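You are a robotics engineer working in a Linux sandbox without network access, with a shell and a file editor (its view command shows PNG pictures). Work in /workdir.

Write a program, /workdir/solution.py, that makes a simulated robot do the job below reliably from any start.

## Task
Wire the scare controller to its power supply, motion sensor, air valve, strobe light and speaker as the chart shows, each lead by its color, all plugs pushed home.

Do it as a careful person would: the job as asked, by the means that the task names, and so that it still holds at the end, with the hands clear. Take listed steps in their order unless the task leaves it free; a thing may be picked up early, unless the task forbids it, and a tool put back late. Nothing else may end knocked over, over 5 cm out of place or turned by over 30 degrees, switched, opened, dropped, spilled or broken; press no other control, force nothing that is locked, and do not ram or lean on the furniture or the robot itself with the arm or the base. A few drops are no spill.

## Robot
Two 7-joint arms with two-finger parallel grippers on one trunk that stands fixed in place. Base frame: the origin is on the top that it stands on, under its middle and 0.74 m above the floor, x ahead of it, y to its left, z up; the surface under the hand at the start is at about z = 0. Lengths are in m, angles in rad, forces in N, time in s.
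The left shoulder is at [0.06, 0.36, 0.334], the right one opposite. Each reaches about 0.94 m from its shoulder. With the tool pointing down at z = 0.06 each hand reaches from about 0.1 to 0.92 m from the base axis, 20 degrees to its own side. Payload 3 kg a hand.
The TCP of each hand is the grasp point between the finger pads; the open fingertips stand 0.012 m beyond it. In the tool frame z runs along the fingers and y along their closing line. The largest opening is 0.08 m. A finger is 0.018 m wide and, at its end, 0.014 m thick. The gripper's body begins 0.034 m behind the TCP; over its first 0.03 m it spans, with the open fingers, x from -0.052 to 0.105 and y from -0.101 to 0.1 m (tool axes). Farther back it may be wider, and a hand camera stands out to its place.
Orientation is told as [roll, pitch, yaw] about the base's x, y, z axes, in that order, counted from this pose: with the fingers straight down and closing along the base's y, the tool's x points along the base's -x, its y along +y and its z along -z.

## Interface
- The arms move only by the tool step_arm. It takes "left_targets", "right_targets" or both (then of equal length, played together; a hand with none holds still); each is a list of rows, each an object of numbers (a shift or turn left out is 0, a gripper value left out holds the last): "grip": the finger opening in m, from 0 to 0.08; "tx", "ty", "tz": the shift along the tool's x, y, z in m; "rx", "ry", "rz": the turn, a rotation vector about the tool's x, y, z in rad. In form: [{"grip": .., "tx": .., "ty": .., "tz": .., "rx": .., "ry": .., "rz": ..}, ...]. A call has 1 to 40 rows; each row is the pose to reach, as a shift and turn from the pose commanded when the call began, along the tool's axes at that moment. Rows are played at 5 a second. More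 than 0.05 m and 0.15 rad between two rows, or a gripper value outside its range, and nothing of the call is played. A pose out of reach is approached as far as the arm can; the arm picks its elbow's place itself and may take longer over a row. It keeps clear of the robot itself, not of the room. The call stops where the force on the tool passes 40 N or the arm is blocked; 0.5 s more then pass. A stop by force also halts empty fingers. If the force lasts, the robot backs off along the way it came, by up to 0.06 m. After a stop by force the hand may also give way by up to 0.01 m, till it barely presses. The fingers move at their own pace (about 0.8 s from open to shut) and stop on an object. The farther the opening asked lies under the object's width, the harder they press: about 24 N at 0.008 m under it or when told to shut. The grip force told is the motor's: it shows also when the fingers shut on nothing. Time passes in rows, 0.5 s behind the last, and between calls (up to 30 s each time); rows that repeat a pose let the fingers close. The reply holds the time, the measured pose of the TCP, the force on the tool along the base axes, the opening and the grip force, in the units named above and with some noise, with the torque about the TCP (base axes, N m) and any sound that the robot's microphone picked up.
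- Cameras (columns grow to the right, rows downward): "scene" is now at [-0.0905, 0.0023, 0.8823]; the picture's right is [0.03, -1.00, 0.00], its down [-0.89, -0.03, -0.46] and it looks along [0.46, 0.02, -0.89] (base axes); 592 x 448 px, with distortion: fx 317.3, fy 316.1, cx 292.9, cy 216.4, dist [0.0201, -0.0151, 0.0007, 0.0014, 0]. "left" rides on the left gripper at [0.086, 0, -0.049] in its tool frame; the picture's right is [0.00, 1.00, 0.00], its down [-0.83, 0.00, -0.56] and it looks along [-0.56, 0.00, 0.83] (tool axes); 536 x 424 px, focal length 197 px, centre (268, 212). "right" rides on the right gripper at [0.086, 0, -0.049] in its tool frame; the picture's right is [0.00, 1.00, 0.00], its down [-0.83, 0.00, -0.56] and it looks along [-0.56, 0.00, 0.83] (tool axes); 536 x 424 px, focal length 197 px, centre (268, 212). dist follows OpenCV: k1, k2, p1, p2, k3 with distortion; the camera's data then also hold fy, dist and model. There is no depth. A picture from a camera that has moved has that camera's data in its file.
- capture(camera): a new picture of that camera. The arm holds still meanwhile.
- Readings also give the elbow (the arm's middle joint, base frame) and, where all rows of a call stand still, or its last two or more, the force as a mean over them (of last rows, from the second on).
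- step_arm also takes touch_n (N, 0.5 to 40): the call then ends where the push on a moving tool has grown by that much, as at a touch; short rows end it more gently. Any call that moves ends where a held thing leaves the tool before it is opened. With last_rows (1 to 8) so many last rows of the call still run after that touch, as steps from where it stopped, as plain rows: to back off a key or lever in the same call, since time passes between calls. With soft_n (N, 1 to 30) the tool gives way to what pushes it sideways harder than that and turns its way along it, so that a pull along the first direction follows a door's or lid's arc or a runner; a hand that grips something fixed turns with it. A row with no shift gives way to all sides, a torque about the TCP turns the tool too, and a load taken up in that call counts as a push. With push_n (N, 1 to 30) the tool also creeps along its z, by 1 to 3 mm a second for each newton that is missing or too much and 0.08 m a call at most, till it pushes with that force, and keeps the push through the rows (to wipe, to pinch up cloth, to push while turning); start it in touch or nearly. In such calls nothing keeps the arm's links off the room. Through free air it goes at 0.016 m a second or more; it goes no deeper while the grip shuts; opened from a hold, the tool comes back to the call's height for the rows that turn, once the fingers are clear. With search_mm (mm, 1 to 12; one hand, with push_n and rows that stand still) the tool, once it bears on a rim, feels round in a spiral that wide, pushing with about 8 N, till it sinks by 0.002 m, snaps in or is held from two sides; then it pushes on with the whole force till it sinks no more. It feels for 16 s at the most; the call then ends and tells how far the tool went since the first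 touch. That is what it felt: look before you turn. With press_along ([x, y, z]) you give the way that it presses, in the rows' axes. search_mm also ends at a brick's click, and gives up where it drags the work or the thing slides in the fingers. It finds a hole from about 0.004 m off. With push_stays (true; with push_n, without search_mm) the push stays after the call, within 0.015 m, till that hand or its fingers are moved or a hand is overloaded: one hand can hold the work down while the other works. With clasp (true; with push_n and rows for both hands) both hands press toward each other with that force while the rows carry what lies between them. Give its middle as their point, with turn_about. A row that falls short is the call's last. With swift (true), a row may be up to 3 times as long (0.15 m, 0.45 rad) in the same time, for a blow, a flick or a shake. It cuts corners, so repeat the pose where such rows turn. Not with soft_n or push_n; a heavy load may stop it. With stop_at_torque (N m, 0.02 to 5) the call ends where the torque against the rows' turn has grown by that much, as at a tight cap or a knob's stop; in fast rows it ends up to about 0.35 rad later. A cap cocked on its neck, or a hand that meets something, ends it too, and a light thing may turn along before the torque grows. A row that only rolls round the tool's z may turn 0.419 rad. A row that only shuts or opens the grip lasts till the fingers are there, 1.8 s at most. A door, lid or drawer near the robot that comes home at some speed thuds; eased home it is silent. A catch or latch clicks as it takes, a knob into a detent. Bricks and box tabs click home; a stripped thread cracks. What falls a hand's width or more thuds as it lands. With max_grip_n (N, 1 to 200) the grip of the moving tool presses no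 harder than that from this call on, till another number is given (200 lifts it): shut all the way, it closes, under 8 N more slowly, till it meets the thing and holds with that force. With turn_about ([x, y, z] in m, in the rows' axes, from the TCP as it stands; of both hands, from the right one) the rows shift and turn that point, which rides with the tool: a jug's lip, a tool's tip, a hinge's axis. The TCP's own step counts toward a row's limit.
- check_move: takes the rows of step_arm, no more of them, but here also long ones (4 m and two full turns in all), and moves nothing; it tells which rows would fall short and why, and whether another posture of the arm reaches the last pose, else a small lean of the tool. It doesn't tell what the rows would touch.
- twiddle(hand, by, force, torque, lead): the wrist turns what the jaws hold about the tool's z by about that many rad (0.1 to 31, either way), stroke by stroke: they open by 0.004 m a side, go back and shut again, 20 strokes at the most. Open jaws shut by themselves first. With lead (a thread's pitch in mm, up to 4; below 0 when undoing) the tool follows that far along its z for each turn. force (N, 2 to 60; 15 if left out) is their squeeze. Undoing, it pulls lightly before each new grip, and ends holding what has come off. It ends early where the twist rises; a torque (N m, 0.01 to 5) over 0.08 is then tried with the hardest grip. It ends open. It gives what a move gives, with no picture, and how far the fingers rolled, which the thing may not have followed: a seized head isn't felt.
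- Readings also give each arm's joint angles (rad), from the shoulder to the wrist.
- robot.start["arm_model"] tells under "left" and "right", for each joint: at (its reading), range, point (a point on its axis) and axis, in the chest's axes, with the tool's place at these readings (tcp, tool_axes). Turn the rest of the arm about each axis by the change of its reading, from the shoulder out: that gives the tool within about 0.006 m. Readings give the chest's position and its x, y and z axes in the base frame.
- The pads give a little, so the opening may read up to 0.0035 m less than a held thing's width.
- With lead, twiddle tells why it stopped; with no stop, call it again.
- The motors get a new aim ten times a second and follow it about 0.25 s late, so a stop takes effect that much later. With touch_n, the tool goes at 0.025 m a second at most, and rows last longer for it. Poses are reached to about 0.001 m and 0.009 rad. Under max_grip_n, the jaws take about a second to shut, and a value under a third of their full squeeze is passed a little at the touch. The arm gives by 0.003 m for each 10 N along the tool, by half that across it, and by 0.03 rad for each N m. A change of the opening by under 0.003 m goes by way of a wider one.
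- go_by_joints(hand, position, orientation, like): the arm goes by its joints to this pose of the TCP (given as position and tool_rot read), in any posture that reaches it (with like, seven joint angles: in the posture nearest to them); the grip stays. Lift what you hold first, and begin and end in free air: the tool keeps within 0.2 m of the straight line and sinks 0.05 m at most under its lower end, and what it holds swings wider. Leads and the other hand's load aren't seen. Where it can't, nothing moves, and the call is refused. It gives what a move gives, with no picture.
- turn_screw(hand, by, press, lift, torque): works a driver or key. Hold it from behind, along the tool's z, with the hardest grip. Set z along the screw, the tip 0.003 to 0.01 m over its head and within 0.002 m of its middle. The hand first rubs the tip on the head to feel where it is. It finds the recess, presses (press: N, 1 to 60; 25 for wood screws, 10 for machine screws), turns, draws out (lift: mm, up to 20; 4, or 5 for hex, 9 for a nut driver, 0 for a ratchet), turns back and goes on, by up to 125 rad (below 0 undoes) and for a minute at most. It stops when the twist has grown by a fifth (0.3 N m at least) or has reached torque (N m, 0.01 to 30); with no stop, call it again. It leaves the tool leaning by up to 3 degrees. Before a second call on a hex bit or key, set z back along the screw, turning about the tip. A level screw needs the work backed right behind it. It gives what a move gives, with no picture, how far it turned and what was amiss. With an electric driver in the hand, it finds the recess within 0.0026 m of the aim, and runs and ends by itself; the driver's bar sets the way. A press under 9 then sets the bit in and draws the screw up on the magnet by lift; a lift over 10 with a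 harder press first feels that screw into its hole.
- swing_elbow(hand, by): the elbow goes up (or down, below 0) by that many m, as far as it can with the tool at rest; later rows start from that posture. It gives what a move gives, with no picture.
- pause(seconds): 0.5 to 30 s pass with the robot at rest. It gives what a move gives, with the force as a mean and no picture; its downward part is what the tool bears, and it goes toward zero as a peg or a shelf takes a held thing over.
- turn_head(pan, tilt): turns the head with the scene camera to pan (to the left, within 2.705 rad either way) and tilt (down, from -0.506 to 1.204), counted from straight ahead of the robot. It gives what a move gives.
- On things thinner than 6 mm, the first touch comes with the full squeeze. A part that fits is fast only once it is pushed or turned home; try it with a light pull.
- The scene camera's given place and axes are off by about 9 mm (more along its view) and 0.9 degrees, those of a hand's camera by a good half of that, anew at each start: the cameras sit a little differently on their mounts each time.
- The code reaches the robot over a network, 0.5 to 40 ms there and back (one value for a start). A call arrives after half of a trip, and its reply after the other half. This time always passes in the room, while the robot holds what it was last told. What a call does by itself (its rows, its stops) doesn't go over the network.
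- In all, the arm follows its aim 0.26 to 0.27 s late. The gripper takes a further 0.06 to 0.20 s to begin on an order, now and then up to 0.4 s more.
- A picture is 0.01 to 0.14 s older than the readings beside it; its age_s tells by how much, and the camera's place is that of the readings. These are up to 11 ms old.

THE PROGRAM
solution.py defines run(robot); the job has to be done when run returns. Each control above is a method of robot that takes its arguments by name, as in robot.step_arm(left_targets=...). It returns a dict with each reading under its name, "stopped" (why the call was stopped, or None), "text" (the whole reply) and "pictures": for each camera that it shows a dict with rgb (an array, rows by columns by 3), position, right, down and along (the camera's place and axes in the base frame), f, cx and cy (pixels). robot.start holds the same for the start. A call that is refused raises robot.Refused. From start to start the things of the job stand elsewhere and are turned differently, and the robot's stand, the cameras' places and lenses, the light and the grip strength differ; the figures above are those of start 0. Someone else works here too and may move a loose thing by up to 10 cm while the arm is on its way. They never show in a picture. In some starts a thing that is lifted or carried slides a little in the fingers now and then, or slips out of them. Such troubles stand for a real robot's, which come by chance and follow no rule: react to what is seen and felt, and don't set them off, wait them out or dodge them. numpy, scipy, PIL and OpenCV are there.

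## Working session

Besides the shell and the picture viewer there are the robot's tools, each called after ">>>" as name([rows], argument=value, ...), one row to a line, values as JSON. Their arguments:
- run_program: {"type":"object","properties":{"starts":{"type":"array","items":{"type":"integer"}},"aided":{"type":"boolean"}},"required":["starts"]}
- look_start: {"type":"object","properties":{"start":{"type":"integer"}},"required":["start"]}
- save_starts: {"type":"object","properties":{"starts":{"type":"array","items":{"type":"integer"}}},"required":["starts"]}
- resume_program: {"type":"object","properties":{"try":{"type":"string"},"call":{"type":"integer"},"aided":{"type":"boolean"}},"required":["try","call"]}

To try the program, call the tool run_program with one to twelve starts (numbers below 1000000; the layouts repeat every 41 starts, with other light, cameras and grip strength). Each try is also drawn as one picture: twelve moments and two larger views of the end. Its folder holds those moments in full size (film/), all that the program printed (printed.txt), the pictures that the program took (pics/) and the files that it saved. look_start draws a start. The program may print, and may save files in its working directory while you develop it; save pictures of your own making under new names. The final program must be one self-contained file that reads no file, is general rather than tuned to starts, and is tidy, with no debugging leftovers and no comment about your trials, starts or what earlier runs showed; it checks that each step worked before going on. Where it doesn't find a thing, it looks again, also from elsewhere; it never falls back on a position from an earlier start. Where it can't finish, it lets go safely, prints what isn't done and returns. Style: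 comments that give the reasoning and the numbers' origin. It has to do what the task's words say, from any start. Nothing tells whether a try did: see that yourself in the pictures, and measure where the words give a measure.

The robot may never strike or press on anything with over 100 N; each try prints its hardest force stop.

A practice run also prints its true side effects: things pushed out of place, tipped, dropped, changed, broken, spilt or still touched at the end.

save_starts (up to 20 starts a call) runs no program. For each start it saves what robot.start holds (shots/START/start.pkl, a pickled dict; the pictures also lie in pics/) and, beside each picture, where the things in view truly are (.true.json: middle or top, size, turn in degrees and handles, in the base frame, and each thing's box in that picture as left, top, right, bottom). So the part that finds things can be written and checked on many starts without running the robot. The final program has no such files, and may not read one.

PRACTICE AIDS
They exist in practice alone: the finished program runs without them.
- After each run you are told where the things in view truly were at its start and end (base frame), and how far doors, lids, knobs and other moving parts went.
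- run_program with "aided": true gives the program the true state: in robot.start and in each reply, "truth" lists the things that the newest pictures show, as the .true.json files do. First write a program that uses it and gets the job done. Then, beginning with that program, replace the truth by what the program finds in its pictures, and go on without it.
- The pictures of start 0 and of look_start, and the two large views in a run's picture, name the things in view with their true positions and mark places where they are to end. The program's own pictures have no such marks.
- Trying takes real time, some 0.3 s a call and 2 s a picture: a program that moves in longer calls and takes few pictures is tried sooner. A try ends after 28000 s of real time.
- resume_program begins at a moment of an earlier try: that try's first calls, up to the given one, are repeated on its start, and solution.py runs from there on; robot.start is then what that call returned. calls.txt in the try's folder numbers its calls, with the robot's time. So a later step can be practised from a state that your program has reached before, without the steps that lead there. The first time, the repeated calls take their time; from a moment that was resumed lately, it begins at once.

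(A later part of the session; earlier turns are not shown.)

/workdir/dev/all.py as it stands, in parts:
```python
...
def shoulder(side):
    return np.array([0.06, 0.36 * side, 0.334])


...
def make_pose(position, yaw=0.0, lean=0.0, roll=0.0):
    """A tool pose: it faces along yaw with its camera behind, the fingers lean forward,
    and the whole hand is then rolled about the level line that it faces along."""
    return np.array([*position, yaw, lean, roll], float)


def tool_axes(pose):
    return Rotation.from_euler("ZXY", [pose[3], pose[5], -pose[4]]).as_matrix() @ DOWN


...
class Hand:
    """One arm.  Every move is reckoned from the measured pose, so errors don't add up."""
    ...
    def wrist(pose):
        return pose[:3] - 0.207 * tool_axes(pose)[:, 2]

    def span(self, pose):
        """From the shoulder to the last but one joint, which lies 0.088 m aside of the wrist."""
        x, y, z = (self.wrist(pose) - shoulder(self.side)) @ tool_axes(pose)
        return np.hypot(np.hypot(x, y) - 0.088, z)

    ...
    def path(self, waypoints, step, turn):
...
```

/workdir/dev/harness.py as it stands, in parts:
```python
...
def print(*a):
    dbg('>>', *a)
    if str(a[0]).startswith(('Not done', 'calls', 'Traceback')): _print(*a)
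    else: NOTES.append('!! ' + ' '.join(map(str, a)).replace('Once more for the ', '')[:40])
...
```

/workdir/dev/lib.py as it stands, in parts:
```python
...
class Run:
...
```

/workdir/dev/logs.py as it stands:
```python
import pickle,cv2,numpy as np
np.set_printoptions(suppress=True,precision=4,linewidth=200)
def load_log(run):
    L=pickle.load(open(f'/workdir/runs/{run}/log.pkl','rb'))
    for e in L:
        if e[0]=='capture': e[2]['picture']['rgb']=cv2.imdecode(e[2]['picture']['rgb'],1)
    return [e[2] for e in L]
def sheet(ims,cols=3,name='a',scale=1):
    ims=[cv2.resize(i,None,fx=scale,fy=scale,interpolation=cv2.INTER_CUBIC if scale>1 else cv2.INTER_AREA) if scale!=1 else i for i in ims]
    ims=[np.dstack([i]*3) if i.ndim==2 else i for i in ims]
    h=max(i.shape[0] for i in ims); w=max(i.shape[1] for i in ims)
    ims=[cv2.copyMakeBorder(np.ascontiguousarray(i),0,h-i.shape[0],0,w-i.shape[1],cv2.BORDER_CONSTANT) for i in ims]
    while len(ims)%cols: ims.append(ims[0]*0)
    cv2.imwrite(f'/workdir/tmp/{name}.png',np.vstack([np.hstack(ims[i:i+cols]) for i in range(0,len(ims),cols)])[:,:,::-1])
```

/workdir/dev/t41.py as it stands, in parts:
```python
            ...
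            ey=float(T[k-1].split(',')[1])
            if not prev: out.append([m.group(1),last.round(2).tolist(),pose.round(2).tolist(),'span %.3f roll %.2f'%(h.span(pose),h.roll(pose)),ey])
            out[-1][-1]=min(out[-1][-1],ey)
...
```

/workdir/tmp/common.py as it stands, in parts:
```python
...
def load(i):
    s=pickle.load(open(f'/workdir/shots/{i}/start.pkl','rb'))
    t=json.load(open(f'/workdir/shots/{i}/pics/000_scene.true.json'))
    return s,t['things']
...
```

```bash
cd /workdir/runs; grep -n -B3 -A6 -E "leant" 020_start33/log.txt | cut -c1-330 | head -60
```

```text
864-    #670 l t=1307.6 [0.5002, 0.3304, 0.5497] [0.002, -0.002, 0.002] F [0.1, 0.3, -0.1] w 0.0798    J [0.068, -0.34, 0.0, 1.873, -0.002, 1.607, 0.07]
865-    #671 r t=1309.5 [0.4202, -0.0596, 0.2999] [0.002, 0.003, 0.0] F [0.2, -0.6, 0.7] w 0.0798    J [0.665, -0.195, 0.028, 2.377, 0.01, 0.962, 0.686]
866-    ELBOW [0.108, -0.5805, 0.5728] [1.431, -0.625, -1.984, 2.723, -1.784, 0.405, 1.058]
867:    #672 r t=1316.1 [0.426, -0.424, 0.0705] [0.002, -0.263, 0.002] F [-0.3, 0.3, 0.0] w 0.0282  stopped in row 12 (right hand): the arm was blocked (forearm on something outside); the commanded pose is now  the right forearm leant on something, up to 68 N 
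868->> Looking again: stopped in row 12 (right hand): the arm was blocked (forearm on something outside); the commanded pose is now the measured one
869-    ELBOW [-0.0452, -0.5517, 0.5755] [0.73, -0.822, -1.11, 2.859, -1.075, 0.737, 0.525]
870-    #673 r t=1317.6 [0.4244, -0.4258, 0.2208] [0.0, -0.263, 0.003] F [0.0, -0.3, -0.3] w 0.0282    
871-    #674 r t=1320.2 [0.4207, -0.2738, 0.2198] [-0.007, 0.595, -0.004] F [1.1, 0.1, -0.2] w 0.0282    J [0.26, -0.009, -0.075, 2.356, 0.099, 1.382, 0.138]
872-    #675 r t=1321.3 [0.4204, -0.275, 0.2197] [0.012, 0.594, 0.009] F [-0.3, -0.6, 0.4] w 0.0799    
873-    #676 picture 165 right
```

```bash
cd /workdir/runs; grep -n -B12 -A14 -m1 "ELBOW" 019_start21/log.txt | cut -c1-250; echo; grep -n -B6 -A12 -m1 "ELBOW" 019_start18/log.txt | cut -c1-230; grep -n -B3 -A3 -E "leant|blocked" 018_start11/log.txt | cut -c1-330 | head -20
```

```text
103-option yellow 2 [ 0.4239 -0.1313  0.0071] -87 m0.79 c0.00 pinned None False (1.88, 'along', 'right', array([ 0.3002, -0.0404,  0.0209,  0.0544,  0.4   ,  0.    ]))
104-== step 129.7 yellow 2 along r move 1.88
105-Grasp(hand=<<run_path>.Hand object at 0x7f308d396c10>, kind='along', turn=1.5707963267948966, lean=0.4, opening=0.04, low=0.003, offset=(0.0, 0.0), cost=np.float64(0.3800000000000001)) 0.054392950413876484 0.0
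106-    #80 r t=135.6 [0.4176, -0.1315, 0.1102] [0.0, -0.401, 0.052] F [0.3, 0.2, 0.1] w 0.0401    
107-    #81 picture 24 right
108-aim 1 [ 0.4244 -0.1317  0.0079] [-85.8567  -0.2513] m0.88 c0.00 ERR [-0.3  0.6  0.9] tilt 90/90 yaw -177.0
109-    #82 r t=137.8 [0.4182, -0.131, 0.0549] [-0.002, -0.394, 0.075] F [-0.4, -0.4, -0.3] w 0.0401    
110-    #83 picture 25 right
111-aim 2 [ 0.4244 -0.1317  0.0079] [-85.4776  -0.1841] m0.87 c0.00 ERR [-0.3  0.6  0.9] tilt 90/90 yaw -177.0
112-    #84 r t=138.7 [0.4196, -0.1308, 0.0388] [-0.003, -0.403, 0.075] F [-1.2, -0.6, 0.4] w 0.0401    
113-    #85 r t=141.3 [0.4172, -0.1331, 0.0209] [0.004, -0.405, 0.078] F [-0.4, -0.6, 0.7] w 0.0401 {'touch_n': 3.0} stopped in row 10 (right hand): the force on the tool changed by as much as was asked; the commanded pose now   
114-    #86 r t=142.3 [0.4172, -0.1332, 0.021] [0.004, -0.405, 0.077] F [-0.7, 1.1, -0.1] w 0.029    
115:    ELBOW [0.3518, -0.4827, 0.4142] [-0.654, 1.272, 1.403, 2.71, -1.963, 1.403, 2.07]
116-    #87 r t=151.0 [0.3004, -0.0418, 0.0769] [0.002, -0.396, 0.059] F [0.8, 1.3, -0.6] w 0.029 {'touch_n': 4.0}   
117-    ELBOW [0.3628, -0.4773, 0.3633] [-0.62, 1.41, 1.278, 2.677, -2.128, 1.48, 2.075]
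118-    #88 r t=152.2 [0.301, -0.0393, 0.0349] [0.002, -0.403, 0.051] F [-0.4, 0.3, 0.3] w 0.029    
119-    ELBOW [0.3658, -0.4782, 0.3541] [-0.611, 1.424, 1.237, 2.667, -2.168, 1.475, 2.084]
120-    #89 r t=154.3 [0.2996, -0.0407, 0.021] [0.002, -0.403, 0.051] F [-0.8, -0.7, -0.1] w 0.029 {'touch_n': 4.0}   
121-    ELBOW [0.3625, -0.4752, 0.3515] [-0.609, 1.424, 1.239, 2.665, -2.157, 1.477, 2.079]
122-    #90 r t=155.3 [0.2995, -0.0409, 0.0214] [-0.005, -0.396, 0.052] F [-0.4, -0.8, 1.2] w 0.0397    
123-    ELBOW [0.3434, -0.5073, 0.4025] [-0.731, 1.426, 1.859, 2.716, -1.62, 1.7, 1.927]
124-    #91 r t=157.1 [0.3003, -0.0408, 0.22] [-0.002, -0.396, 0.056] F [0.1, -0.2, -0.7] w 0.0397    
125-    #92 r t=161.7 [0.4208, -0.175, 0.2198] [-0.003, 0.595, -0.003] F [0.5, -0.4, -0.3] w 0.0397    J [0.356, 0.066, 0.023, 2.267, 0.209, 1.377, 0.279]
126-    #93 r t=162.8 [0.4208, -0.1749, 0.2198] [-0.003, 0.595, -0.003] F [-0.3, -0.3, 0.8] w 0.0798    
127-    #94 picture 26 right
128-    #95 r t=165.6 [0.4198, 0.1756, 0.2238] [0.007, 0.59, 0.005] F [-0.8, 0.2, 0.5] w 0.0798    
129-    #96 picture 27 right

426-    #328 r t=641.8 [0.3278, -0.0577, 0.051] [0.002, -0.262, -0.597] F [-0.2, -0.9, -0.5] w 0.0281    
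427-    #329 picture 79 right
428-aim 2 [ 0.3295 -0.0589  0.0083] [-32.5523  -0.6928] m0.92 c0.00 ERR [-0.4  1.   0.2] tilt 90/91 yaw 58.0
429-    #330 r t=642.7 [0.3274, -0.0571, 0.0355] [-0.002, -0.262, -0.567] F [-0.5, 0.0, -0.8] w 0.0281    
430-    #331 r t=645.0 [0.3268, -0.0573, 0.0214] [-0.002, -0.262, -0.569] F [-0.2, 0.3, 0.2] w 0.0281 {'touch_n': 3.0}   
431-    #332 r t=646.2 [0.3268, -0.0573, 0.0213] [-0.002, -0.262, -0.568] F [-0.5, 0.5, 0.1] w 0.0148    
432:    ELBOW [0.1007, -0.5435, 0.602] [1.349, -0.541, -1.655, 2.691, -0.698, 1.11, 0.368]
433-    #333 r t=665.3 [0.341, -0.4237, 0.1043] [0.007, 0.503, 0.002] F [0.2, -0.8, -0.7] w 0.0148 {'touch_n': 4.0}   
434-    #334 picture 80 right
435-held [0.0003 0.0001 0.0134] 15.704321508510928 prior ERR [-0.4  0.4 -0. ] tilt 46/135 yaw 73.0 seen ERR [-0.4  1.  -0. ] tilt 46/135 yaw 73.0 m0.97 c0.00
436-    ELBOW [0.2021, -0.5055, 0.5904] [1.979, -0.52, -2.044, 2.897, 0.956, -0.508, -1.147]
437-    #335 r t=670.4 [0.3932, -0.4263, 0.0553] [-0.003, -0.276, 0.003] F [0.7, -0.1, -0.3] w 0.0148 {'touch_n': 4.0}   
438-    ELBOW [0.2099, -0.501, 0.5868] [2.011, -0.524, -2.061, 2.873, 0.969, -0.504, -1.152]
439-    #336 r t=671.2 [0.4023, -0.4251, 0.0553] [-0.005, -0.283, 0.004] F [0.4, -1.5, 0.6] w 0.0148    
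440-    ELBOW [0.2102, -0.4931, 0.5901] [2.047, -0.504, -2.086, 2.836, 1.011, -0.461, -1.171]
441-    #337 r t=671.9 [0.4118, -0.4255, 0.0558] [0.005, -0.276, -0.007] F [-0.6, 0.9, -0.7] w 0.0148    
442-    ELBOW [0.2213, -0.4866, 0.5896] [2.112, -0.506, -2.133, 2.789, 1.045, -0.45, -1.19]
443-    #338 r t=674.4 [0.4266, -0.4251, 0.0546] [0.0, -0.281, -0.011] F [1.5, -2.4, 0.9] w 0.0148 {'touch_n': 5.0} stopped in row 10 (right hand): the force on the tool changed by as much as was asked; the commanded pose now   
444-pushed [ 5.6514 -0.0258  0.396 ] False
461-    #349 r t=667.1 [0.1073, 0.1281, 0.0479] [-0.001, -0.262, 1.794] F [0.7, -0.2, 0.2] w 0.0277    
462-    #350 picture 88 right
463-aim 2 [0.1061 0.1307 0.005 ] [102.9718  10.0032] m0.89 c0.00 ERR [ 0.5  0.7 -2.2] tilt 90/80 yaw 12.0
464:    #351 r t=668.0 [0.1073, 0.128, 0.0479] [-0.001, -0.26, 1.794] F [0.3, -0.2, 0.4] w 0.0277  stopped in row 1 (right hand): the arm was blocked (arm near the robot's body); the commanded pose is now the   
465:>> Once more for the black lead: stopped in row 1 (right hand): the arm was blocked (arm near the robot's body); the commanded pose is now the measured one
466-    #352 r t=669.6 [0.1074, 0.1267, 0.2198] [-0.003, -0.262, 1.794] F [-0.2, 0.4, 0.2] w 0.0277    
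467-    #353 r t=672.3 [0.4209, 0.1751, 0.2199] [0.004, 0.595, 0.002] F [0.1, -0.3, -0.4] w 0.0277    J [0.548, 0.691, 0.403, 1.412, 0.209, 1.459, 0.85]
468-    #354 r t=673.4 [0.4212, 0.1747, 0.2205] [0.002, 0.595, -0.002] F [-0.5, 0.0, 0.8] w 0.0801    
```

```bash
cd /workdir/dev; cat > t42.py <<'E'
from lib import *
R=Run('019_start21')
for i in range(20,28):
    e=R.L[i]; r=e['reading']; print(i,e['camera'],r['right_position'],r['right_tool_rot'],r['right_elbow'],r['right_joint angles'])
R=Run('019_start18')
for i in range(76,82):
    e=R.L[i]; r=e['reading']; print(i,e['camera'],r['right_position'],r['right_tool_rot'],r['right_elbow'],r['right_joint angles'])
print(R.L[0]['arm_model']['right'])
E
python3 t42.py; cat x_reach.py | head -60
```

```text
20 right [0.3411, 0.2147, 0.1047] [0.0, 0.499, 0.004] [0.2447, -0.1579, 0.513] [0.712, 0.754, 0.363, 1.611, 0.195, 1.093, 0.897]
21 right [0.422, 0.1747, 0.2204] [-0.002, 0.594, -0.004] [0.2651, -0.1966, 0.5271] [0.548, 0.693, 0.405, 1.407, 0.206, 1.464, 0.855]
22 right [0.4222, -0.1749, 0.2203] [0.005, 0.592, 0.007] [0.1559, -0.3272, 0.6427] [0.143, 0.066, 0.236, 2.267, 0.199, 1.372, 0.281]
23 right [0.4686, -0.1329, 0.14] [-0.002, 0.597, 0.0] [0.2403, -0.3044, 0.6003] [0.187, 0.37, 0.243, 2.089, 0.161, 1.244, 0.342]
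24 right [0.4176, -0.1315, 0.1102] [0.0, -0.401, 0.052] [0.1677, -0.3127, 0.6371] [0.375, 0.119, 0.059, 2.642, -1.546, 0.152, 1.897]
25 right [0.4182, -0.131, 0.0549] [-0.002, -0.394, 0.075] [0.2608, -0.3875, 0.5889] [-0.463, 0.48, 0.878, 2.567, -1.908, 0.473, 2.059]
26 right [0.4208, -0.1749, 0.2198] [-0.003, 0.595, -0.003] [0.1572, -0.3221, 0.6462] [0.356, 0.066, 0.023, 2.267, 0.209, 1.377, 0.279]
27 right [0.4198, 0.1756, 0.2238] [0.007, 0.59, 0.005] [0.2446, -0.1805, 0.5353] [0.724, 0.653, 0.166, 1.41, 0.347, 1.485, 0.773]
76 left [0.4999, -0.3297, 0.5493] [0.0, 0.0, -0.002] [0.0321, -0.3634, 0.6598] [0.084, -0.34, -0.012, 1.873, -0.003, 1.609, 0.075]
77 right [0.3742, -0.059, 0.1412] [0.0, 0.591, 0.004] [0.1869, -0.2678, 0.6184] [0.625, 0.248, 0.01, 2.264, 0.367, 1.152, 0.393]
78 right [0.3243, -0.0579, 0.107] [0.0, -0.255, -0.572] [0.1332, -0.2823, 0.6445] [0.768, 0.066, 0.089, 2.697, -0.665, 0.426, 2.046]
79 right [0.3278, -0.0577, 0.051] [0.002, -0.262, -0.597] [0.1333, -0.2128, 0.6145] [1.328, 0.29, -0.463, 2.662, -0.607, 0.232, 2.072]
80 right [0.341, -0.4237, 0.1043] [0.007, 0.503, 0.002] [0.1007, -0.5435, 0.602] [1.349, -0.541, -1.655, 2.691, -0.698, 1.11, 0.368]
81 right [0.4202, -0.2742, 0.2202] [-0.002, 0.597, -0.007] [0.1363, -0.3469, 0.6505] [0.51, -0.01, -0.328, 2.358, 0.103, 1.382, 0.138]
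{'at': [-0.21293, -0.22916, 0.0075, 2.41554, 0.00209, 0.95522, -0.20682], 'range': [[-2.86234, 2.86234], [-1.72788, 1.72788], [-2.86234, 2.86234], [0.10472, 3.03687], [-2.86234, 2.86234], [-0.57596, 3.12414], [-3.64774, 2.07694]], 'point': [[0.06, -0.36, 0.0], [0.06, -0.36, 0.0], [-0.0101, -0.3448, 0.3078], [0.0685, -0.3612, 0.3265], [0.422, -0.4352, 0.1721], [0.422, -0.4352, 0.1721], [0.5081, -0.4533, 0.0651]], 'axis': [[0.0, 0.0, 1.0], [0.2112, 0.9774, 0.0], [-0.222, 0.048, 0.9739], [0.2041, 0.9789, -0.0017], [0.799, -0.1676, -0.5775], [0.2053, 0.9787, 0.0], [-0.0001, 0.0, -1.0]], 'slides': [False, False, False, False, False, False, False], 'tcp': [0.5081, -0.4533, -0.0349], 'tool_axes': [[-1.0, 0.0, 0.0001], [0.0, 1.0, 0.0], [-0.0001, 0.0, -1.0]]}


def run(robot):
    np.set_printoptions(suppress=True, precision=2, linewidth=200)
    global note, dbg
    note = dbg = lambda *a: None
    job = Job(robot)
    job.board = Board(0.451, -0.055, 0.0)
    for hand in job.hands: job.park(hand)
    hand = job.hands[1]; job.use(hand)
    def route(x, y, yaw, lean):
        g = make_pose([x, y, 0.03], yaw, lean)
        return [shifted(g, [0, 0, 0.08]), g, shifted(g, [0, 0, 0.075]), job.inspection_pose(9), make_pose([0.403, -0.425, 0.085], 0, lean), make_pose([0.403, -0.425, 0.052], 0, lean), make_pose([0.413, -0.425, 0.052], 0, lean), make_pose([0.43, -0.425, 0.052], 0, lean), make_pose([0.43, -0.425, 0.16], 0, lean)]
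    print(job.inspection_pose(9))
    for x, y, yaw, lean in ((0.33, -0.13, -1.4, 0.17), (0.33, -0.17, -1.2, 0.17), (0.30, -0.10, -1.6, 0.17), (0.34, -0.2, -1.0, 0.17), (0.28, -0.08, -1.3, 0.17), (0.33, -0.1, -0.5, 0.17), (0.33, -0.13, -1.4, 0.26), (0.30, 0.1, 1.4, 0.17)):
        hand.travel(make_pose([0.42, -0.22, 0.22], 0, DOWNWARD))
        r = route(x, y, yaw, lean)
        print(x, y, yaw, lean, robot.check_move(**hand.rows(hand.path(r, 0.25, 1.0)))['text'][:300])
        for p in r:
            ok = True; e = 0
            for q in hand.path([p], 0.1, 0.6):
                ok &= hand.try_move(q); e = min(e, hand.read('elbow')[1])
                if e < -0.52: break
            print(ok, '%.3f %5.2f' % (hand.span(p), hand.roll(p)), ((hand.pose - p) * 1000).round(0), hand.read('joint angles'), hand.read('elbow'), e)
            if e < -0.52: break
    job.park(hand)
```

```bash
cd /workdir/dev; cat > t43.py <<'E'
from lib import *
import glob,os,pickle
class J: robot=None
H={'left':Hand(J,'left',1),'right':Hand(J,'right',-1)}
TH=np.linspace(-np.pi,np.pi,145)
def upright(h,pose):
    A=tool_axes(pose); P=h.wrist(pose)-shoulder(h.side)
    u=-np.cos(TH)[:,None]*A[:,0]+np.sin(TH)[:,None]*A[:,1]   # from joint 6 to the wrist
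    W=P-0.088*u; s=np.linalg.norm(W,axis=1); r=np.hypot(W[:,0],W[:,1])
    a,b=np.hypot(.316,.0825),np.hypot(.384,.0825)
    pitch=np.arctan2(W[:,2],r)-np.arccos(np.clip((s*s+b*b-a*a)/(2*s*b),-1,1))+np.arctan2(.0825,.384)
    f=np.c_[W[:,0]/r*np.cos(pitch),W[:,1]/r*np.cos(pitch),np.sin(pitch)]
    j6=np.arctan2((f*u).sum(1),f@A[:,2]); res=(f*np.cross(A[:,2],u)).sum(1)
    k=np.nonzero(res[:-1]*res[1:]<=0)[0]
    return [(round(TH[i],2),round(j6[i],2),round(s[i],3)) for i in k]
rows=[]
for d in sorted(glob.glob('/workdir/runs/0[12][90]_*')):
    L=pickle.load(open(d+'/log.pkl','rb'))
    for e in L:
        if e[0]!='capture': continue
        r=e[2]['reading']; n=e[2]['camera']; h=H[n]
        yaw,roll,pitch=Rotation.from_euler('xyz',r[n+'_tool_rot']).as_euler('ZXY'); pose=make_pose(r[n+'_position'],yaw,-pitch,roll)
        rows.append((os.path.basename(d),n,pose,np.array(r[n+'_joint angles']),np.array(r[n+'_elbow'])))
pickle.dump(rows,open('/workdir/tmp/poses.pkl','wb'))
print(len(rows))
c=0
for name,n,pose,q,el in rows:
    h=H[n]
    if n=='right' and pose[2]<0.07 and (q[5]<0.45 or q[6]>1.9 or el[1]<-0.38):
        print(name[-7:],pose[:5].round(2),'q',q[[0,2,4,5,6]].round(2),'el %.2f'%el[1],'span %.3f roll %.2f'%(h.span(pose),h.roll(pose)),[tuple(map(float,x)) for x in upright(h,pose)])
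print(sum(n=='right' and p[2]<0.07 for _,n,p,_,_ in rows))
E
python3 t43.py 2>&1 | tail -60
```

```text
Traceback (most recent call last):
  File "/workdir/dev/t43.py", line 18, in <module>
    L=pickle.load(open(d+'/log.pkl','rb'))
                  ~~~~^^^^^^^^^^^^^^^^^^^
FileNotFoundError: [Errno 2] No such file or directory: '/workdir/runs/010_start0/log.pkl'
```

```bash
cd /workdir/dev; sed -i "s#glob.glob('/workdir/runs/0\[12\]\[90\]_\*')#glob.glob('/workdir/runs/019_*')+glob.glob('/workdir/runs/020_*')#" t43.py; python3 t43.py 2>&1 | tail -50; df -h /workdir | tail -1
```

```text
start28 [0.22 0.1  0.05 2.83 0.26] q [ 0.62  0.52  0.08  0.37 -1.8 ] el -0.21 span 0.414 roll 1.70 [(-1.92, 0.82, 0.415), (1.27, -1.13, 0.588)]
start28 [ 0.13  0.15  0.04  1.61 -0.  ] q [ 1.26  0.15 -0.19  0.37 -0.04] el -0.15 span 0.438 roll 0.18 [(-0.22, 0.79, 0.439), (2.92, -1.15, 0.612)]
start29 [0.23 0.04 0.05 2.13 0.26] q [ 0.76  0.44  0.79  0.09 -1.75] el -0.21 span 0.332 roll 1.08 [(-1.44, 0.5, 0.337), (1.79, -0.82, 0.497)]
start29 [0.3  0.24 0.05 1.57 0.26] q [ 0.8   0.35 -0.35  0.27 -0.2 ] el -0.15 span 0.521 roll 0.42 [(-0.52, 0.68, 0.522), (2.66, -1.17, 0.685)]
start29 [0.28 0.21 0.05 1.67 0.26] q [ 0.78  0.36 -0.36  0.2  -0.27] el -0.16 span 0.487 roll 0.50 [(-0.65, 0.62, 0.488), (2.57, -1.06, 0.65)]
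start29 [0.32 0.1  0.05 1.46 0.26] q [ 0.74  0.27 -0.    0.03 -0.49] el -0.20 span 0.404 roll 0.45 [(-0.65, 0.46, 0.406), (2.57, -0.85, 0.566)]
start29 [ 0.26 -0.    0.05  0.72  0.26] q [ 0.88 -0.02 -1.67  0.02  1.8 ] el -0.22 span 0.293 roll -0.38 [(-2.62, -0.62, 0.449), (0.57, 0.24, 0.294)]
start30 [0.29 0.2  0.05 1.84 0.26] q [ 0.62  0.49 -0.42  0.27 -0.45] el -0.18 span 0.490 roll 0.71 [(-0.92, 0.67, 0.491), (2.31, -1.11, 0.656)]
start30 [ 0.35  0.04  0.04  0.45 -0.  ] q [ 0.84  0.08 -0.11  0.34  0.57] el -0.20 span 0.421 roll -0.49 [(-2.66, -1.1, 0.594), (0.48, 0.76, 0.421)]
start30 [0.33 0.   0.05 0.86 0.26] q [ 0.99 -0.15 -0.43 -0.13  0.44] el -0.21 span 0.333 roll -0.07 [(-3.05, -0.68, 0.491), (0.09, 0.29, 0.333)]
start30 [0.23 0.26 0.05 1.67 0.35] q [ 0.91  0.34 -0.34  0.12 -0.2 ] el -0.14 span 0.504 roll 0.42 [(-0.61, 0.54, 0.505), (2.62, -1.0, 0.66)]
start30 [ 0.34 -0.12  0.04  1.22 -0.  ] q [ 0.64  0.06 -0.13  0.12 -0.4 ] el -0.26 span 0.292 roll 0.50 [(-0.52, 0.54, 0.292), (2.62, -0.84, 0.464)]
start30 [0.28 0.04 0.05 1.28 0.26] q [ 0.84  0.22  0.11 -0.13 -0.36] el -0.21 span 0.333 roll 0.24 [(-0.39, 0.3, 0.334), (2.79, -0.68, 0.491)]
start30 [0.21 0.06 0.05 1.6  0.26] q [ 0.87  0.3  -0.   -0.14 -0.46] el -0.20 span 0.328 roll 0.42 [(-0.65, 0.3, 0.33), (2.53, -0.67, 0.484)]
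start31 [ 0.31 -0.1   0.05 -0.96  0.26] q [-1.27  2.27  0.18  0.25  1.81] el -0.18 span 0.301 roll -1.90 [(-1.05, -0.94, 0.474), (2.14, 0.7, 0.303)]
start31 [0.38 0.24 0.05 0.51 0.26] q [ 1.09 -0.02 -0.36  0.37  0.9 ] el -0.12 span 0.556 roll -0.61 [(-2.53, -1.47, 0.721), (0.7, 0.77, 0.556)]
start31 [0.32 0.22 0.05 1.69 0.26] q [ 0.77  0.35 -0.23  0.26 -0.45] el -0.16 span 0.513 roll 0.58 [(-0.74, 0.69, 0.513), (2.49, -1.16, 0.678)]
start31 [ 0.27 -0.02  0.05  1.42  0.26] q [ 0.79  0.42  1.65 -0.08 -1.9 ] el -0.21 span 0.287 roll 0.44 [(-0.74, 0.25, 0.29), (2.49, -0.62, 0.443)]
start31 [0.19 0.06 0.05 1.69 0.26] q [ 0.87  0.36  0.07 -0.13 -0.57] el -0.20 span 0.328 roll 0.47 [(-0.74, 0.31, 0.33), (2.49, -0.69, 0.485)]
start32 [ 0.38 -0.08  0.04 -0.1  -0.  ] q [ 0.46  0.19 -0.27  0.22  1.01] el -0.27 span 0.347 roll -0.81 [(-2.36, -0.94, 0.519), (0.79, 0.63, 0.347)]
start32 [ 0.34 -0.08  0.05 -0.7   0.26] q [ 1.3  -0.5  -0.56  0.24  2.07] el -0.22 span 0.319 roll -1.61 [(-1.31, -0.92, 0.49), (1.88, 0.66, 0.321)]
start32 [0.31 0.24 0.05 0.98 0.35] q [ 1.13 -0.   -0.46  0.11  0.6 ] el -0.12 span 0.510 roll -0.21 [(-2.92, -0.99, 0.664), (0.26, 0.51, 0.51)]
start32 [0.24 0.12 0.05 1.55 0.26] q [ 0.91  0.25 -0.15 -0.   -0.28] el -0.18 span 0.395 roll 0.37 [(-0.52, 0.43, 0.395), (2.66, -0.82, 0.555)]
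start33 [0.38 0.   0.05 0.04 0.09] q [ 0.68  0.12 -0.44  0.25  1.18] el -0.23 span 0.387 roll -0.84 [(-2.27, -0.98, 0.558), (0.87, 0.64, 0.387)]
start33 [ 0.21 -0.    0.05  1.7   0.09] q [ 1.06  0.12  0.2   0.04 -0.72] el -0.22 span 0.300 roll 0.56 [(-0.65, 0.47, 0.301), (2.49, -0.79, 0.468)]
start33 [0.36 0.25 0.05 0.78 0.25] q [ 1.08  0.02 -0.27  0.35  0.57] el -0.12 span 0.559 roll -0.36 [(-2.79, -1.46, 0.723), (0.39, 0.76, 0.559)]
start33 [0.32 0.25 0.05 1.6  0.26] q [ 0.78  0.36 -0.36  0.31 -0.25] el -0.15 span 0.541 roll 0.47 [(-0.57, 0.72, 0.541), (2.62, -1.28, 0.705)]
start33 [0.28 0.19 0.05 1.72 0.26] q [ 0.85  0.3  -0.07  0.17 -0.56] el -0.16 span 0.473 roll 0.58 [(-0.74, 0.6, 0.474), (2.44, -1.03, 0.637)]
start33 [0.19 0.01 0.05 2.58 0.26] q [ 0.94  0.31  0.85  0.23 -2.18] el -0.21 span 0.309 roll 1.49 [(-1.83, 0.6, 0.313), (1.35, -0.87, 0.478)]
start33 [0.18 0.07 0.05 2.53 0.26] q [ 0.76  0.5   0.42  0.18 -1.72] el -0.20 span 0.355 roll 1.35 [(-1.66, 0.62, 0.359), (1.53, -0.92, 0.524)]
start33 [0.14 0.16 0.05 1.7  0.26] q [ 1.06  0.26 -0.48  0.02  0.05] el -0.16 span 0.401 roll 0.31 [(-0.44, 0.43, 0.402), (2.75, -0.82, 0.561)]
start33 [0.24 0.15 0.05 1.65 0.26] q [ 0.89  0.29 -0.16  0.05 -0.36] el -0.17 span 0.422 roll 0.45 [(-0.61, 0.49, 0.423), (2.57, -0.88, 0.583)]
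start33 [ 0.27 -0.06  0.05  1.65  0.26] q [ 0.9   0.2   1.66  0.09 -2.21] el -0.23 span 0.261 roll 0.82 [(-1.27, 0.29, 0.268), (1.96, -0.63, 0.417)]
start33 [ 0.28 -0.06  0.04  1.39 -0.01] q [ 0.87  0.04 -0.06  0.14 -0.42] el -0.24 span 0.302 roll 0.46 [(-0.48, 0.56, 0.302), (2.66, -0.86, 0.474)]
start34 [ 0.41  0.11  0.05 -0.19  0.4 ] q [ 0.94  0.   -0.89  0.48  1.94] el -0.16 span 0.481 roll -1.25 [(-1.75, -1.16, 0.651), (1.53, 0.78, 0.483)]
start34 [0.32 0.12 0.05 1.75 0.26] q [ 0.54  0.44 -0.23  0.14 -0.62] el -0.21 span 0.428 roll 0.75 [(-0.96, 0.57, 0.429), (2.23, -0.95, 0.593)]
start34 [0.32 0.27 0.05 1.61 0.26] q [ 0.72  0.45 -0.51  0.38 -0.16] el -0.14 span 0.562 roll 0.46 [(-0.57, 0.76, 0.562), (2.66, -1.46, 0.726)]
start34 [ 0.33 -0.11  0.04  1.86 -0.  ] q [ 0.5   0.16 -0.33  0.13 -0.88] el -0.28 span 0.290 roll 1.13 [(-1.13, 0.54, 0.29), (2.01, -0.83, 0.462)]
start34 [ 0.31 -0.07  0.04  1.67  0.  ] q [ 0.74  0.08 -0.14  0.14 -0.72] el -0.25 span 0.309 roll 0.82 [(-0.83, 0.56, 0.309), (2.31, -0.86, 0.48)]
start34 [ 0.31 -0.04  0.05  1.26 -0.  ] q [ 0.75  0.11 -0.18  0.19 -0.22] el -0.24 span 0.326 roll 0.35 [(-0.35, 0.61, 0.326), (2.79, -0.91, 0.499)]
start34 [ 0.31  0.08  0.04 -0.1  -0.  ] q [ 1.01  0.04 -0.04  0.34  1.18] el -0.18 span 0.422 roll -1.15 [(-2.01, -1.11, 0.595), (1.13, 0.76, 0.422)]
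start34 [ 0.31  0.07  0.05 -0.1   0.  ] q [ 0.79  0.21 -0.26  0.36  1.33] el -0.20 span 0.420 roll -1.14 [(-2.01, -1.11, 0.594), (1.13, 0.77, 0.42)]
start34 [ 0.34  0.06  0.05 -0.12  0.27] q [ 0.96 -0.   -0.81  0.32  1.84] el -0.19 span 0.406 roll -1.20 [(-1.79, -1.0, 0.576), (1.44, 0.66, 0.408)]
start34 [ 0.34  0.05  0.05 -0.28  0.26] q [ 0.93  0.03 -0.77  0.36  1.96] el -0.19 span 0.408 roll -1.35 [(-1.66, -1.03, 0.579), (1.57, 0.7, 0.409)]
start34 [0.25 0.23 0.05 1.51 0.26] q [ 0.96  0.26 -0.32  0.19 -0.05] el -0.14 span 0.494 roll 0.27 [(-0.35, 0.6, 0.494), (2.79, -1.06, 0.656)]
start34 [ 0.12  0.14  0.05  1.57 -0.01] q [ 1.27  0.14 -0.17  0.37 -0.01] el -0.15 span 0.427 roll 0.13 [(-0.17, 0.78, 0.428), (3.01, -1.13, 0.601)]
start35 [0.29 0.27 0.05 1.96 0.26] q [ 0.67  0.55 -0.48  0.43 -0.52] el -0.15 span 0.557 roll 0.79 [(-0.96, 0.82, 0.558), (2.31, -1.5, 0.725)]
start35 [0.37 0.04 0.04 0.29 0.  ] q [ 0.86  0.05 -0.05  0.34  0.66] el -0.20 span 0.423 roll -0.63 [(-2.53, -1.11, 0.597), (0.61, 0.76, 0.423)]
start35 [ 0.37  0.04  0.04  0.22 -0.  ] q [ 0.64  0.23 -0.28  0.35  0.9 ] el -0.22 span 0.423 roll -0.69 [(-2.49, -1.11, 0.597), (0.65, 0.76, 0.423)]
224
/dev/vda        252G  5.3G   76G   7% /
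```

```bash
cd /workdir/dev; cat > t44.py <<'E'
from lib import *
import pickle
class J: robot=None
H={'left':Hand(J,'left',1),'right':Hand(J,'right',-1)}
TH=np.linspace(-np.pi,np.pi,145)
def upright(h,pose):
    A=tool_axes(pose); P=h.wrist(pose)-shoulder(h.side)
    u=-np.cos(TH)[:,None]*A[:,0]+np.sin(TH)[:,None]*A[:,1]   # from joint 6 to the wrist
    W=P-0.088*u; s=np.linalg.norm(W,axis=1); r=np.hypot(W[:,0],W[:,1])
    a,b=np.hypot(.316,.0825),np.hypot(.384,.0825)
    pitch=np.arctan2(W[:,2],r)-np.arccos(np.clip((s*s+b*b-a*a)/(2*s*b),-1,1))-np.arctan2(.0825,.384)
    f=np.c_[W[:,0]/r*np.cos(pitch),W[:,1]/r*np.cos(pitch),np.sin(pitch)]
    j6=np.arctan2((f*u).sum(1),f@A[:,2]); res=(f*np.cross(A[:,2],u)).sum(1)
    k=np.nonzero(res[:-1]*res[1:]<=0)[0]
    k=sorted(k,key=lambda i:s[i])
    return [(round(float(TH[i]),2),round(float(j6[i]),2),round(float(s[i]),3)) for i in k]
rows=pickle.load(open('/workdir/tmp/poses.pkl','rb'))
for name,n,pose,q,el in rows:
    h=H[n]
    if n=='right' and pose[2]<0.12 and (q[6]>1.97 or el[1]<-0.38 or abs(q[4])>1.3):
        print(name[-7:],pose[:5].round(2),'q',q[[0,2,4,5,6]].round(2),'el %.2f'%el[1],'span %.3f roll %.2f'%(h.span(pose),h.roll(pose)),upright(h,pose))
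E
python3 t44.py 2>&1 | tail -50
```

```text
start11 [ 0.42  0.09  0.12 -0.7   0.35] q [ 0.99 -0.03 -0.52  0.73  2.06] el -0.19 span 0.493 roll -1.72 [(2.05, 0.74, 0.499), (-1.22, -1.06, 0.668)]
start11 [ 0.39 -0.43  0.11  3.06  0.25] q [ 0.41 -0.62 -0.09  0.66 -3.19] el -0.39 span 0.301 roll 3.26 [(3.05, 0.66, 0.301), (-0.09, -0.77, 0.473)]
start13 [ 0.42  0.08  0.12 -0.7   0.35] q [ 0.99 -0.04 -0.51  0.73  2.06] el -0.19 span 0.487 roll -1.72 [(2.05, 0.73, 0.493), (-1.18, -1.04, 0.661)]
start14 [ 0.42  0.13  0.12 -0.7   0.35] q [ 1.05 -0.04 -0.46  0.79  2.06] el -0.17 span 0.532 roll -1.76 [(2.05, 0.8, 0.536), (-1.27, -1.23, 0.707)]
start14 [ 0.4  -0.07  0.05 -0.11  0.33] q [ 0.87 -0.24 -1.31  0.14  2.04] el -0.23 span 0.332 roll -0.93 [(2.05, 0.22, 0.378), (-1.18, -0.37, 0.465)]
start14 [ 0.4  -0.07  0.05 -0.28  0.35] q [ 1.02 -0.36 -1.12  0.18  2.07] el -0.22 span 0.343 roll -1.12 [(2.14, 0.29, 0.381), (-1.09, -0.45, 0.485)]
start14 [ 0.41 -0.07  0.05 -0.32  0.36] q [ 1.07 -0.4  -1.07  0.18  2.07] el -0.22 span 0.346 roll -1.17 [(2.18, 0.31, 0.384), (-1.09, -0.46, 0.49)]
start15 [ 0.42  0.09  0.12 -0.7   0.35] q [ 0.99 -0.04 -0.51  0.72  2.06] el -0.19 span 0.492 roll -1.71 [(2.05, 0.73, 0.498), (-1.22, -1.05, 0.666)]
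start15 [ 0.3   0.02  0.1  -0.62  0.26] q [ 1.31 -0.27 -0.46  0.49  2.07] el -0.23 span 0.366 roll -1.74 [(2.14, 0.52, 0.375), (-1.09, -0.73, 0.539)]
start15 [ 0.3   0.02  0.05 -0.62  0.26] q [ 1.44 -0.38 -0.38  0.34  2.05] el -0.18 span 0.374 roll -1.74 [(2.27, 0.41, 0.387), (-1.0, -0.65, 0.544)]
start17 [ 0.42  0.08  0.11 -0.7   0.35] q [ 0.99 -0.04 -0.52  0.72  2.06] el -0.19 span 0.491 roll -1.71 [(2.05, 0.73, 0.496), (-1.22, -1.05, 0.665)]
start18 [ 0.42 -0.02  0.11 -0.7   0.36] q [ 0.87 -0.06 -0.64  0.59  2.08] el -0.24 span 0.409 roll -1.61 [(2.05, 0.6, 0.419), (-1.13, -0.82, 0.58)]
start18 [ 0.32 -0.06  0.11 -0.57  0.26] q [ 0.77  0.09 -0.66  0.43  2.05] el -0.28 span 0.310 roll -1.55 [(2.01, 0.42, 0.321), (-1.13, -0.61, 0.479)]
start18 [ 0.33 -0.06  0.05 -0.6   0.26] q [ 1.33 -0.46 -0.61  0.23  2.07] el -0.21 span 0.323 roll -1.58 [(2.27, 0.33, 0.344), (-1.0, -0.52, 0.486)]
start18 [ 0.34 -0.42  0.1  -0.   -0.5 ] q [ 1.35 -1.66 -0.7   1.11  0.37] el -0.54 span 0.309 roll 0.17 [(-0.13, 0.9, 0.309), (3.05, -0.91, 0.472)]
start19 [ 0.42  0.03  0.11 -0.7   0.35] q [ 0.94 -0.06 -0.58  0.64  2.07] el -0.22 span 0.446 roll -1.65 [(2.05, 0.64, 0.454), (-1.18, -0.91, 0.619)]
start19 [0.21 0.02 0.05 1.59 0.26] q [ 0.84  0.52  1.65 -0.11 -1.95] el -0.20 span 0.291 roll 0.47 [(0.26, -0.2, 0.318), (-1.88, 0.05, 0.362), (1.09, -0.17, 0.38), (1.44, -0.19, 0.405)]
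start21 [ 0.42  0.09  0.11 -0.7   0.35] q [ 0.98 -0.03 -0.52  0.73  2.06] el -0.19 span 0.494 roll -1.71 [(2.05, 0.73, 0.5), (-1.22, -1.06, 0.668)]
start21 [ 0.42 -0.13  0.11  0.05  0.4 ] q [ 0.38  0.06 -1.55  0.15  1.9 ] el -0.31 span 0.279 roll -0.63 [(1.88, 0.15, 0.338), (-1.05, -0.31, 0.382)]
start21 [ 0.42 -0.13  0.05  0.07  0.39] q [-0.46  0.88 -1.91  0.47  2.06] el -0.39 span 0.297 roll -0.60 [(-0.13, -0.36, 0.326), (2.27, 0.15, 0.378)]
start22 [ 0.42  0.08  0.12 -0.7   0.35] q [ 0.98 -0.02 -0.53  0.72  2.07] el -0.19 span 0.490 roll -1.71 [(2.05, 0.73, 0.495), (-1.22, -1.05, 0.664)]
start22 [ 0.3   0.08  0.1  -0.65  0.26] q [ 1.33 -0.22 -0.35  0.58  2.08] el -0.20 span 0.426 roll -1.82 [(2.14, 0.61, 0.431), (-1.09, -0.87, 0.6)]
start22 [ 0.31  0.08  0.05 -0.64  0.26] q [ 1.38 -0.27 -0.32  0.45  2.06] el -0.16 span 0.431 roll -1.80 [(2.18, 0.5, 0.437), (-1.05, -0.79, 0.604)]
start23 [ 0.42  0.08  0.11 -0.71  0.35] q [ 0.98 -0.03 -0.52  0.73  2.07] el -0.19 span 0.491 roll -1.71 [(2.05, 0.73, 0.497), (-1.22, -1.05, 0.666)]
start23 [ 0.27  0.13  0.11 -0.52  0.27] q [ 1.32 -0.11 -0.38  0.63  2.05] el -0.18 span 0.452 roll -1.78 [(2.09, 0.65, 0.457), (-1.13, -0.93, 0.626)]
start23 [ 0.27  0.13  0.05 -0.53  0.26] q [ 1.38 -0.18 -0.36  0.5   2.08] el -0.15 span 0.459 roll -1.79 [(2.18, 0.54, 0.465), (-1.09, -0.85, 0.632)]
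_start4 [ 0.42  0.13  0.12 -0.7   0.36] q [ 1.06 -0.06 -0.47  0.8   2.06] el -0.16 span 0.534 roll -1.76 [(2.05, 0.81, 0.538), (-1.27, -1.25, 0.709)]
_start6 [ 0.42  0.09  0.12 -0.7   0.35] q [ 0.99 -0.03 -0.52  0.73  2.07] el -0.19 span 0.492 roll -1.72 [(2.05, 0.73, 0.498), (-1.18, -1.05, 0.666)]
start14 [ 0.42  0.13  0.12 -0.7   0.35] q [ 1.05 -0.05 -0.46  0.79  2.05] el -0.16 span 0.532 roll -1.75 [(2.05, 0.8, 0.536), (-1.27, -1.24, 0.707)]
start25 [ 0.42  0.08  0.12 -0.7   0.35] q [ 1.   -0.05 -0.52  0.72  2.06] el -0.19 span 0.489 roll -1.71 [(2.05, 0.72, 0.495), (-1.18, -1.04, 0.663)]
start26 [ 0.42  0.03  0.11 -0.7   0.35] q [ 0.9  -0.01 -0.6   0.65  2.08] el -0.21 span 0.449 roll -1.66 [(2.05, 0.65, 0.457), (-1.18, -0.92, 0.622)]
start27 [ 0.42  0.13  0.12 -0.7   0.35] q [ 1.05 -0.04 -0.46  0.8   2.06] el -0.16 span 0.533 roll -1.76 [(2.05, 0.8, 0.537), (-1.27, -1.24, 0.708)]
start28 [ 0.42  0.08  0.12 -0.7   0.35] q [ 0.99 -0.03 -0.51  0.73  2.06] el -0.19 span 0.491 roll -1.71 [(2.05, 0.73, 0.497), (-1.22, -1.05, 0.665)]
start28 [ 0.35  0.16  0.11 -0.44  0.41] q [ 1.07  0.07 -0.66  0.77  2.08] el -0.16 span 0.514 roll -1.64 [(2.05, 0.75, 0.522), (-1.27, -1.11, 0.688)]
start28 [ 0.35  0.17  0.05 -0.47  0.4 ] q [ 1.25 -0.12 -0.55  0.65  2.07] el -0.12 span 0.525 roll -1.67 [(2.09, 0.68, 0.532), (-1.22, -1.09, 0.699)]
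start28 [ 0.27  0.13  0.05 -0.16  0.4 ] q [ 1.52 -0.3  -0.65  0.43  2.02] el -0.14 span 0.446 roll -1.48 [(2.14, 0.52, 0.462), (-1.18, -0.77, 0.612)]
start29 [ 0.42  0.04  0.11 -0.69  0.35] q [ 0.89 -0.   -0.6   0.66  2.08] el -0.22 span 0.449 roll -1.66 [(2.05, 0.65, 0.457), (-1.18, -0.92, 0.622)]
start29 [ 0.26 -0.    0.05  0.72  0.26] q [ 0.88 -0.02 -1.67  0.02  1.8 ] el -0.22 span 0.293 roll -0.38 [(-0.17, -0.2, 0.309), (1.79, 0.03, 0.364), (-1.22, -0.15, 0.384), (-1.83, -0.19, 0.425)]
start30 [ 0.42  0.08  0.12 -0.7   0.35] q [ 0.96 -0.   -0.53  0.74  2.08] el -0.19 span 0.490 roll -1.71 [(2.05, 0.73, 0.496), (-1.22, -1.05, 0.664)]
start31 [ 0.42  0.04  0.11 -0.7   0.36] q [ 0.96 -0.07 -0.57  0.65  2.07] el -0.21 span 0.451 roll -1.67 [(2.09, 0.67, 0.46), (-1.18, -0.93, 0.624)]
start31 [ 0.32 -0.1   0.11 -0.94  0.27] q [-0.7   1.59 -0.28  0.42  2.08] el -0.27 span 0.288 roll -1.87 [(2.27, 0.48, 0.297), (-0.83, -0.63, 0.458)]
start31 [ 0.27 -0.02  0.05  1.42  0.26] q [ 0.79  0.42  1.65 -0.08 -1.9 ] el -0.21 span 0.287 roll 0.44 [(0.22, -0.2, 0.309), (-1.88, 0.05, 0.36), (1.13, -0.17, 0.377), (1.48, -0.18, 0.402)]
start32 [ 0.42  0.09  0.11 -0.7   0.35] q [ 0.98 -0.03 -0.52  0.73  2.06] el -0.19 span 0.493 roll -1.71 [(2.05, 0.73, 0.498), (-1.22, -1.05, 0.667)]
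start32 [ 0.35 -0.08  0.11 -0.69  0.26] q [ 0.6   0.18 -0.66  0.45  2.08] el -0.29 span 0.307 roll -1.60 [(2.05, 0.44, 0.318), (-1.09, -0.62, 0.476)]
start32 [ 0.34 -0.08  0.05 -0.7   0.26] q [ 1.3  -0.5  -0.56  0.24  2.07] el -0.22 span 0.319 roll -1.61 [(2.27, 0.33, 0.338), (-0.96, -0.52, 0.482)]
start33 [ 0.42 -0.01  0.11 -0.7   0.35] q [ 0.91 -0.09 -0.64  0.58  2.07] el -0.24 span 0.409 roll -1.61 [(2.09, 0.59, 0.42), (-1.13, -0.82, 0.579)]
start33 [ 0.27 -0.06  0.05  1.65  0.26] q [ 0.9   0.2   1.66  0.09 -2.21] el -0.23 span 0.261 roll 0.82 [(0.31, -0.23, 0.32), (-2.23, 0.13, 0.331)]
start34 [ 0.42  0.08  0.12 -0.7   0.35] q [ 0.97 -0.02 -0.52  0.72  2.06] el -0.19 span 0.491 roll -1.71 [(2.05, 0.73, 0.497), (-1.22, -1.05, 0.666)]
start35 [ 0.42  0.09  0.12 -0.7   0.35] q [ 0.99 -0.03 -0.52  0.73  2.07] el -0.19 span 0.492 roll -1.71 [(2.05, 0.74, 0.498), (-1.22, -1.06, 0.667)]
```

```bash
cd /workdir/dev; cat t33.py; for s in 26 35; do grep -E "^(==|>>)" /workdir/runs/020_start$s/log.txt | cut -c1-90 | tr '\n' ';' | sed 's/== step //g; s/Once more for the //g'; echo; echo; done
```

```text
from lib import *
# usage: RUN:n,n ... ; top-down map of chosen surveys
ims=[]
for arg in sys.argv[1:]:
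    name,ns=arg.split(':'); r=Run(name); S=r.surveys(); P=list(zip(S[::2],S[1::2])); print(name,len(P),P)
    for n in eval('['+ns+']'):
        a,b=P[n]
        vs=[r.view(a),r.view(b)]
        g=patch_of(np.arange(-0.33,0.03,0.001),np.arange(-0.50,0.42,0.001),0.006)
        pts=r.board.to_base(g)
        sl=np.array([np.linalg.norm(pts-v.position,axis=2) for v in vs]).argmin(0)
        im=np.where(sl[...,None]==0,vs[0].sample(vs[0].rgb,pts),vs[1].sample(vs[1].rgb,pts))
        im=np.ascontiguousarray(im[::-1,::-1]); cv2.putText(im,f'{name} {n} pic{a}',(5,350),0,0.6,(255,255,255),2)
        ims.append(im)
sheet(ims,2)
48.4 blue 5 along r move 3.03;82.5 blue 8 along l move 2.07;115.7 blue 8 askew l move 2.1;145.8 blue 8 across l in 0.23;195.7 blue 5 across r in 0.06;251.6 red 7 along l move 1.69;>> red lead: the arm can't make that move;== cannot rise;272.1 red 7 cable l move 2.07;306.4 red 7 across l in 0.48;351.2 red 6 along r move 1.55;387.1 red 6 across r in 0.27;442.9 yellow 1 across r in 0.56;490.2 yellow 2 cable r move 3.16;>> yellow lead: the fingers shut to 0.0139 m;516.7 yellow 2 cable l move 3.59;>> yellow lead: a finger landed on something;539.7 yellow 2 cable l move 3.71;>> yellow lead: a finger landed on something;558.8 yellow 2 cable l move 5.71;>> yellow lead: the fingers shut to 0.0135 m;588.1 yellow 2 cable r move 5.35;>> yellow lead: a finger landed on something;611.6 yellow 2 cable r move 6.3;>> yellow lead: a finger landed on something;645.9 yellow 2 along l move 6.15;>> yellow lead: it snagged on something;>> Not done: the black plug for socket 1 from the left is not plugged in.;>> Not done: the yellow plug for socket 2 from the left has not been pressed home.;>> Not done: the yellow plug for socket 3 from the left is not plugged in.;>> Not done: the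 black plug for socket 4 from the left is not plugged in.;>> Not done: the green plug for socket 5 from the left is not plugged in.;>> Not done: the blue plug for socket 6 from the left has not been pressed home.;>> Not done: the red plug for socket 7 from the left has not been pressed home.;>> Not done: the red plug for socket 8 from the left has not been pressed home.;>> Not done: the blue plug for socket 9 from the left has not been pressed home.;>> Not done: the green plug for socket 10 from the left is not plugged in.;>> calls 386 checks 18 real s 759 clock 679.0 elbow -0.3679;

49.0 yellow 1 along r move 1.33;79.5 yellow 1 across r in 3.0;129.4 yellow 2 askew l move 1.98;== wedged [-5.8  0.5  0.5];166.0 yellow 2 across l in 0.09;212.0 blue 8 along l move 1.49;249.1 blue 8 across l in 3.11;294.4 blue 5 cable l move 3.72;332.1 blue 5 across l in 0.66;383.8 red 7 across l in 0.8;439.2 red 6 along l move 5.6;>> red lead: a finger landed on something;465.1 red 6 cable l move 5.25;>> red lead: a finger landed on something;490.8 red 6 cable l move 7.19;>> red lead: a finger landed on something;511.6 red 6 along l move 7.23;>> red lead: a finger landed on something;553.3 red 6 cable l move 7.93;over;>> red lead: it snagged on something;607.7 red 6 cable r move 5.16;>> red lead: a finger landed on something;633.5 red 6 cable r move 6.2;>> red lead: a finger landed on something;>> Not done: the black plug for socket 1 from the left is not plugged in.;>> Not done: the yellow plug for socket 2 from the left has not been pressed home.;>> Not done: the yellow plug for socket 3 from the left has not been pressed home.;>> Not done: the black plug for socket 4 from the left is not plugged in.;>> Not done: the green plug for socket 5 from the left is not plugged in.;>> Not done: the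 blue plug for socket 6 from the left has not been pressed home.;>> Not done: the red plug for socket 7 from the left is not plugged in.;>> Not done: the red plug for socket 8 from the left has not been pressed home.;>> Not done: the blue plug for socket 9 from the left has not been pressed home.;>> Not done: the green plug for socket 10 from the left is not plugged in.;>> calls 374 checks 16 real s 739 clock 647.2 elbow -0.383;
```

```bash
cd /workdir/dev; python3 t33.py 020_start26:0,9,11 020_start35:0,7,9
```

```text
020_start26 18 [(12, 13), (16, 17), (20, 21), (24, 25), (29, 30), (35, 36), (38, 39), (43, 44), (49, 50), (53, 54), (59, 60), (65, 66), (70, 71), (75, 76), (79, 80), (83, 84), (88, 89), (93, 94)]
020_start35 16 [(12, 13), (16, 17), (21, 22), (26, 27), (32, 33), (36, 37), (42, 43), (47, 48), (53, 54), (59, 60), (64, 65), (70, 71), (76, 77), (81, 82), (88, 89), (94, 95)]
```

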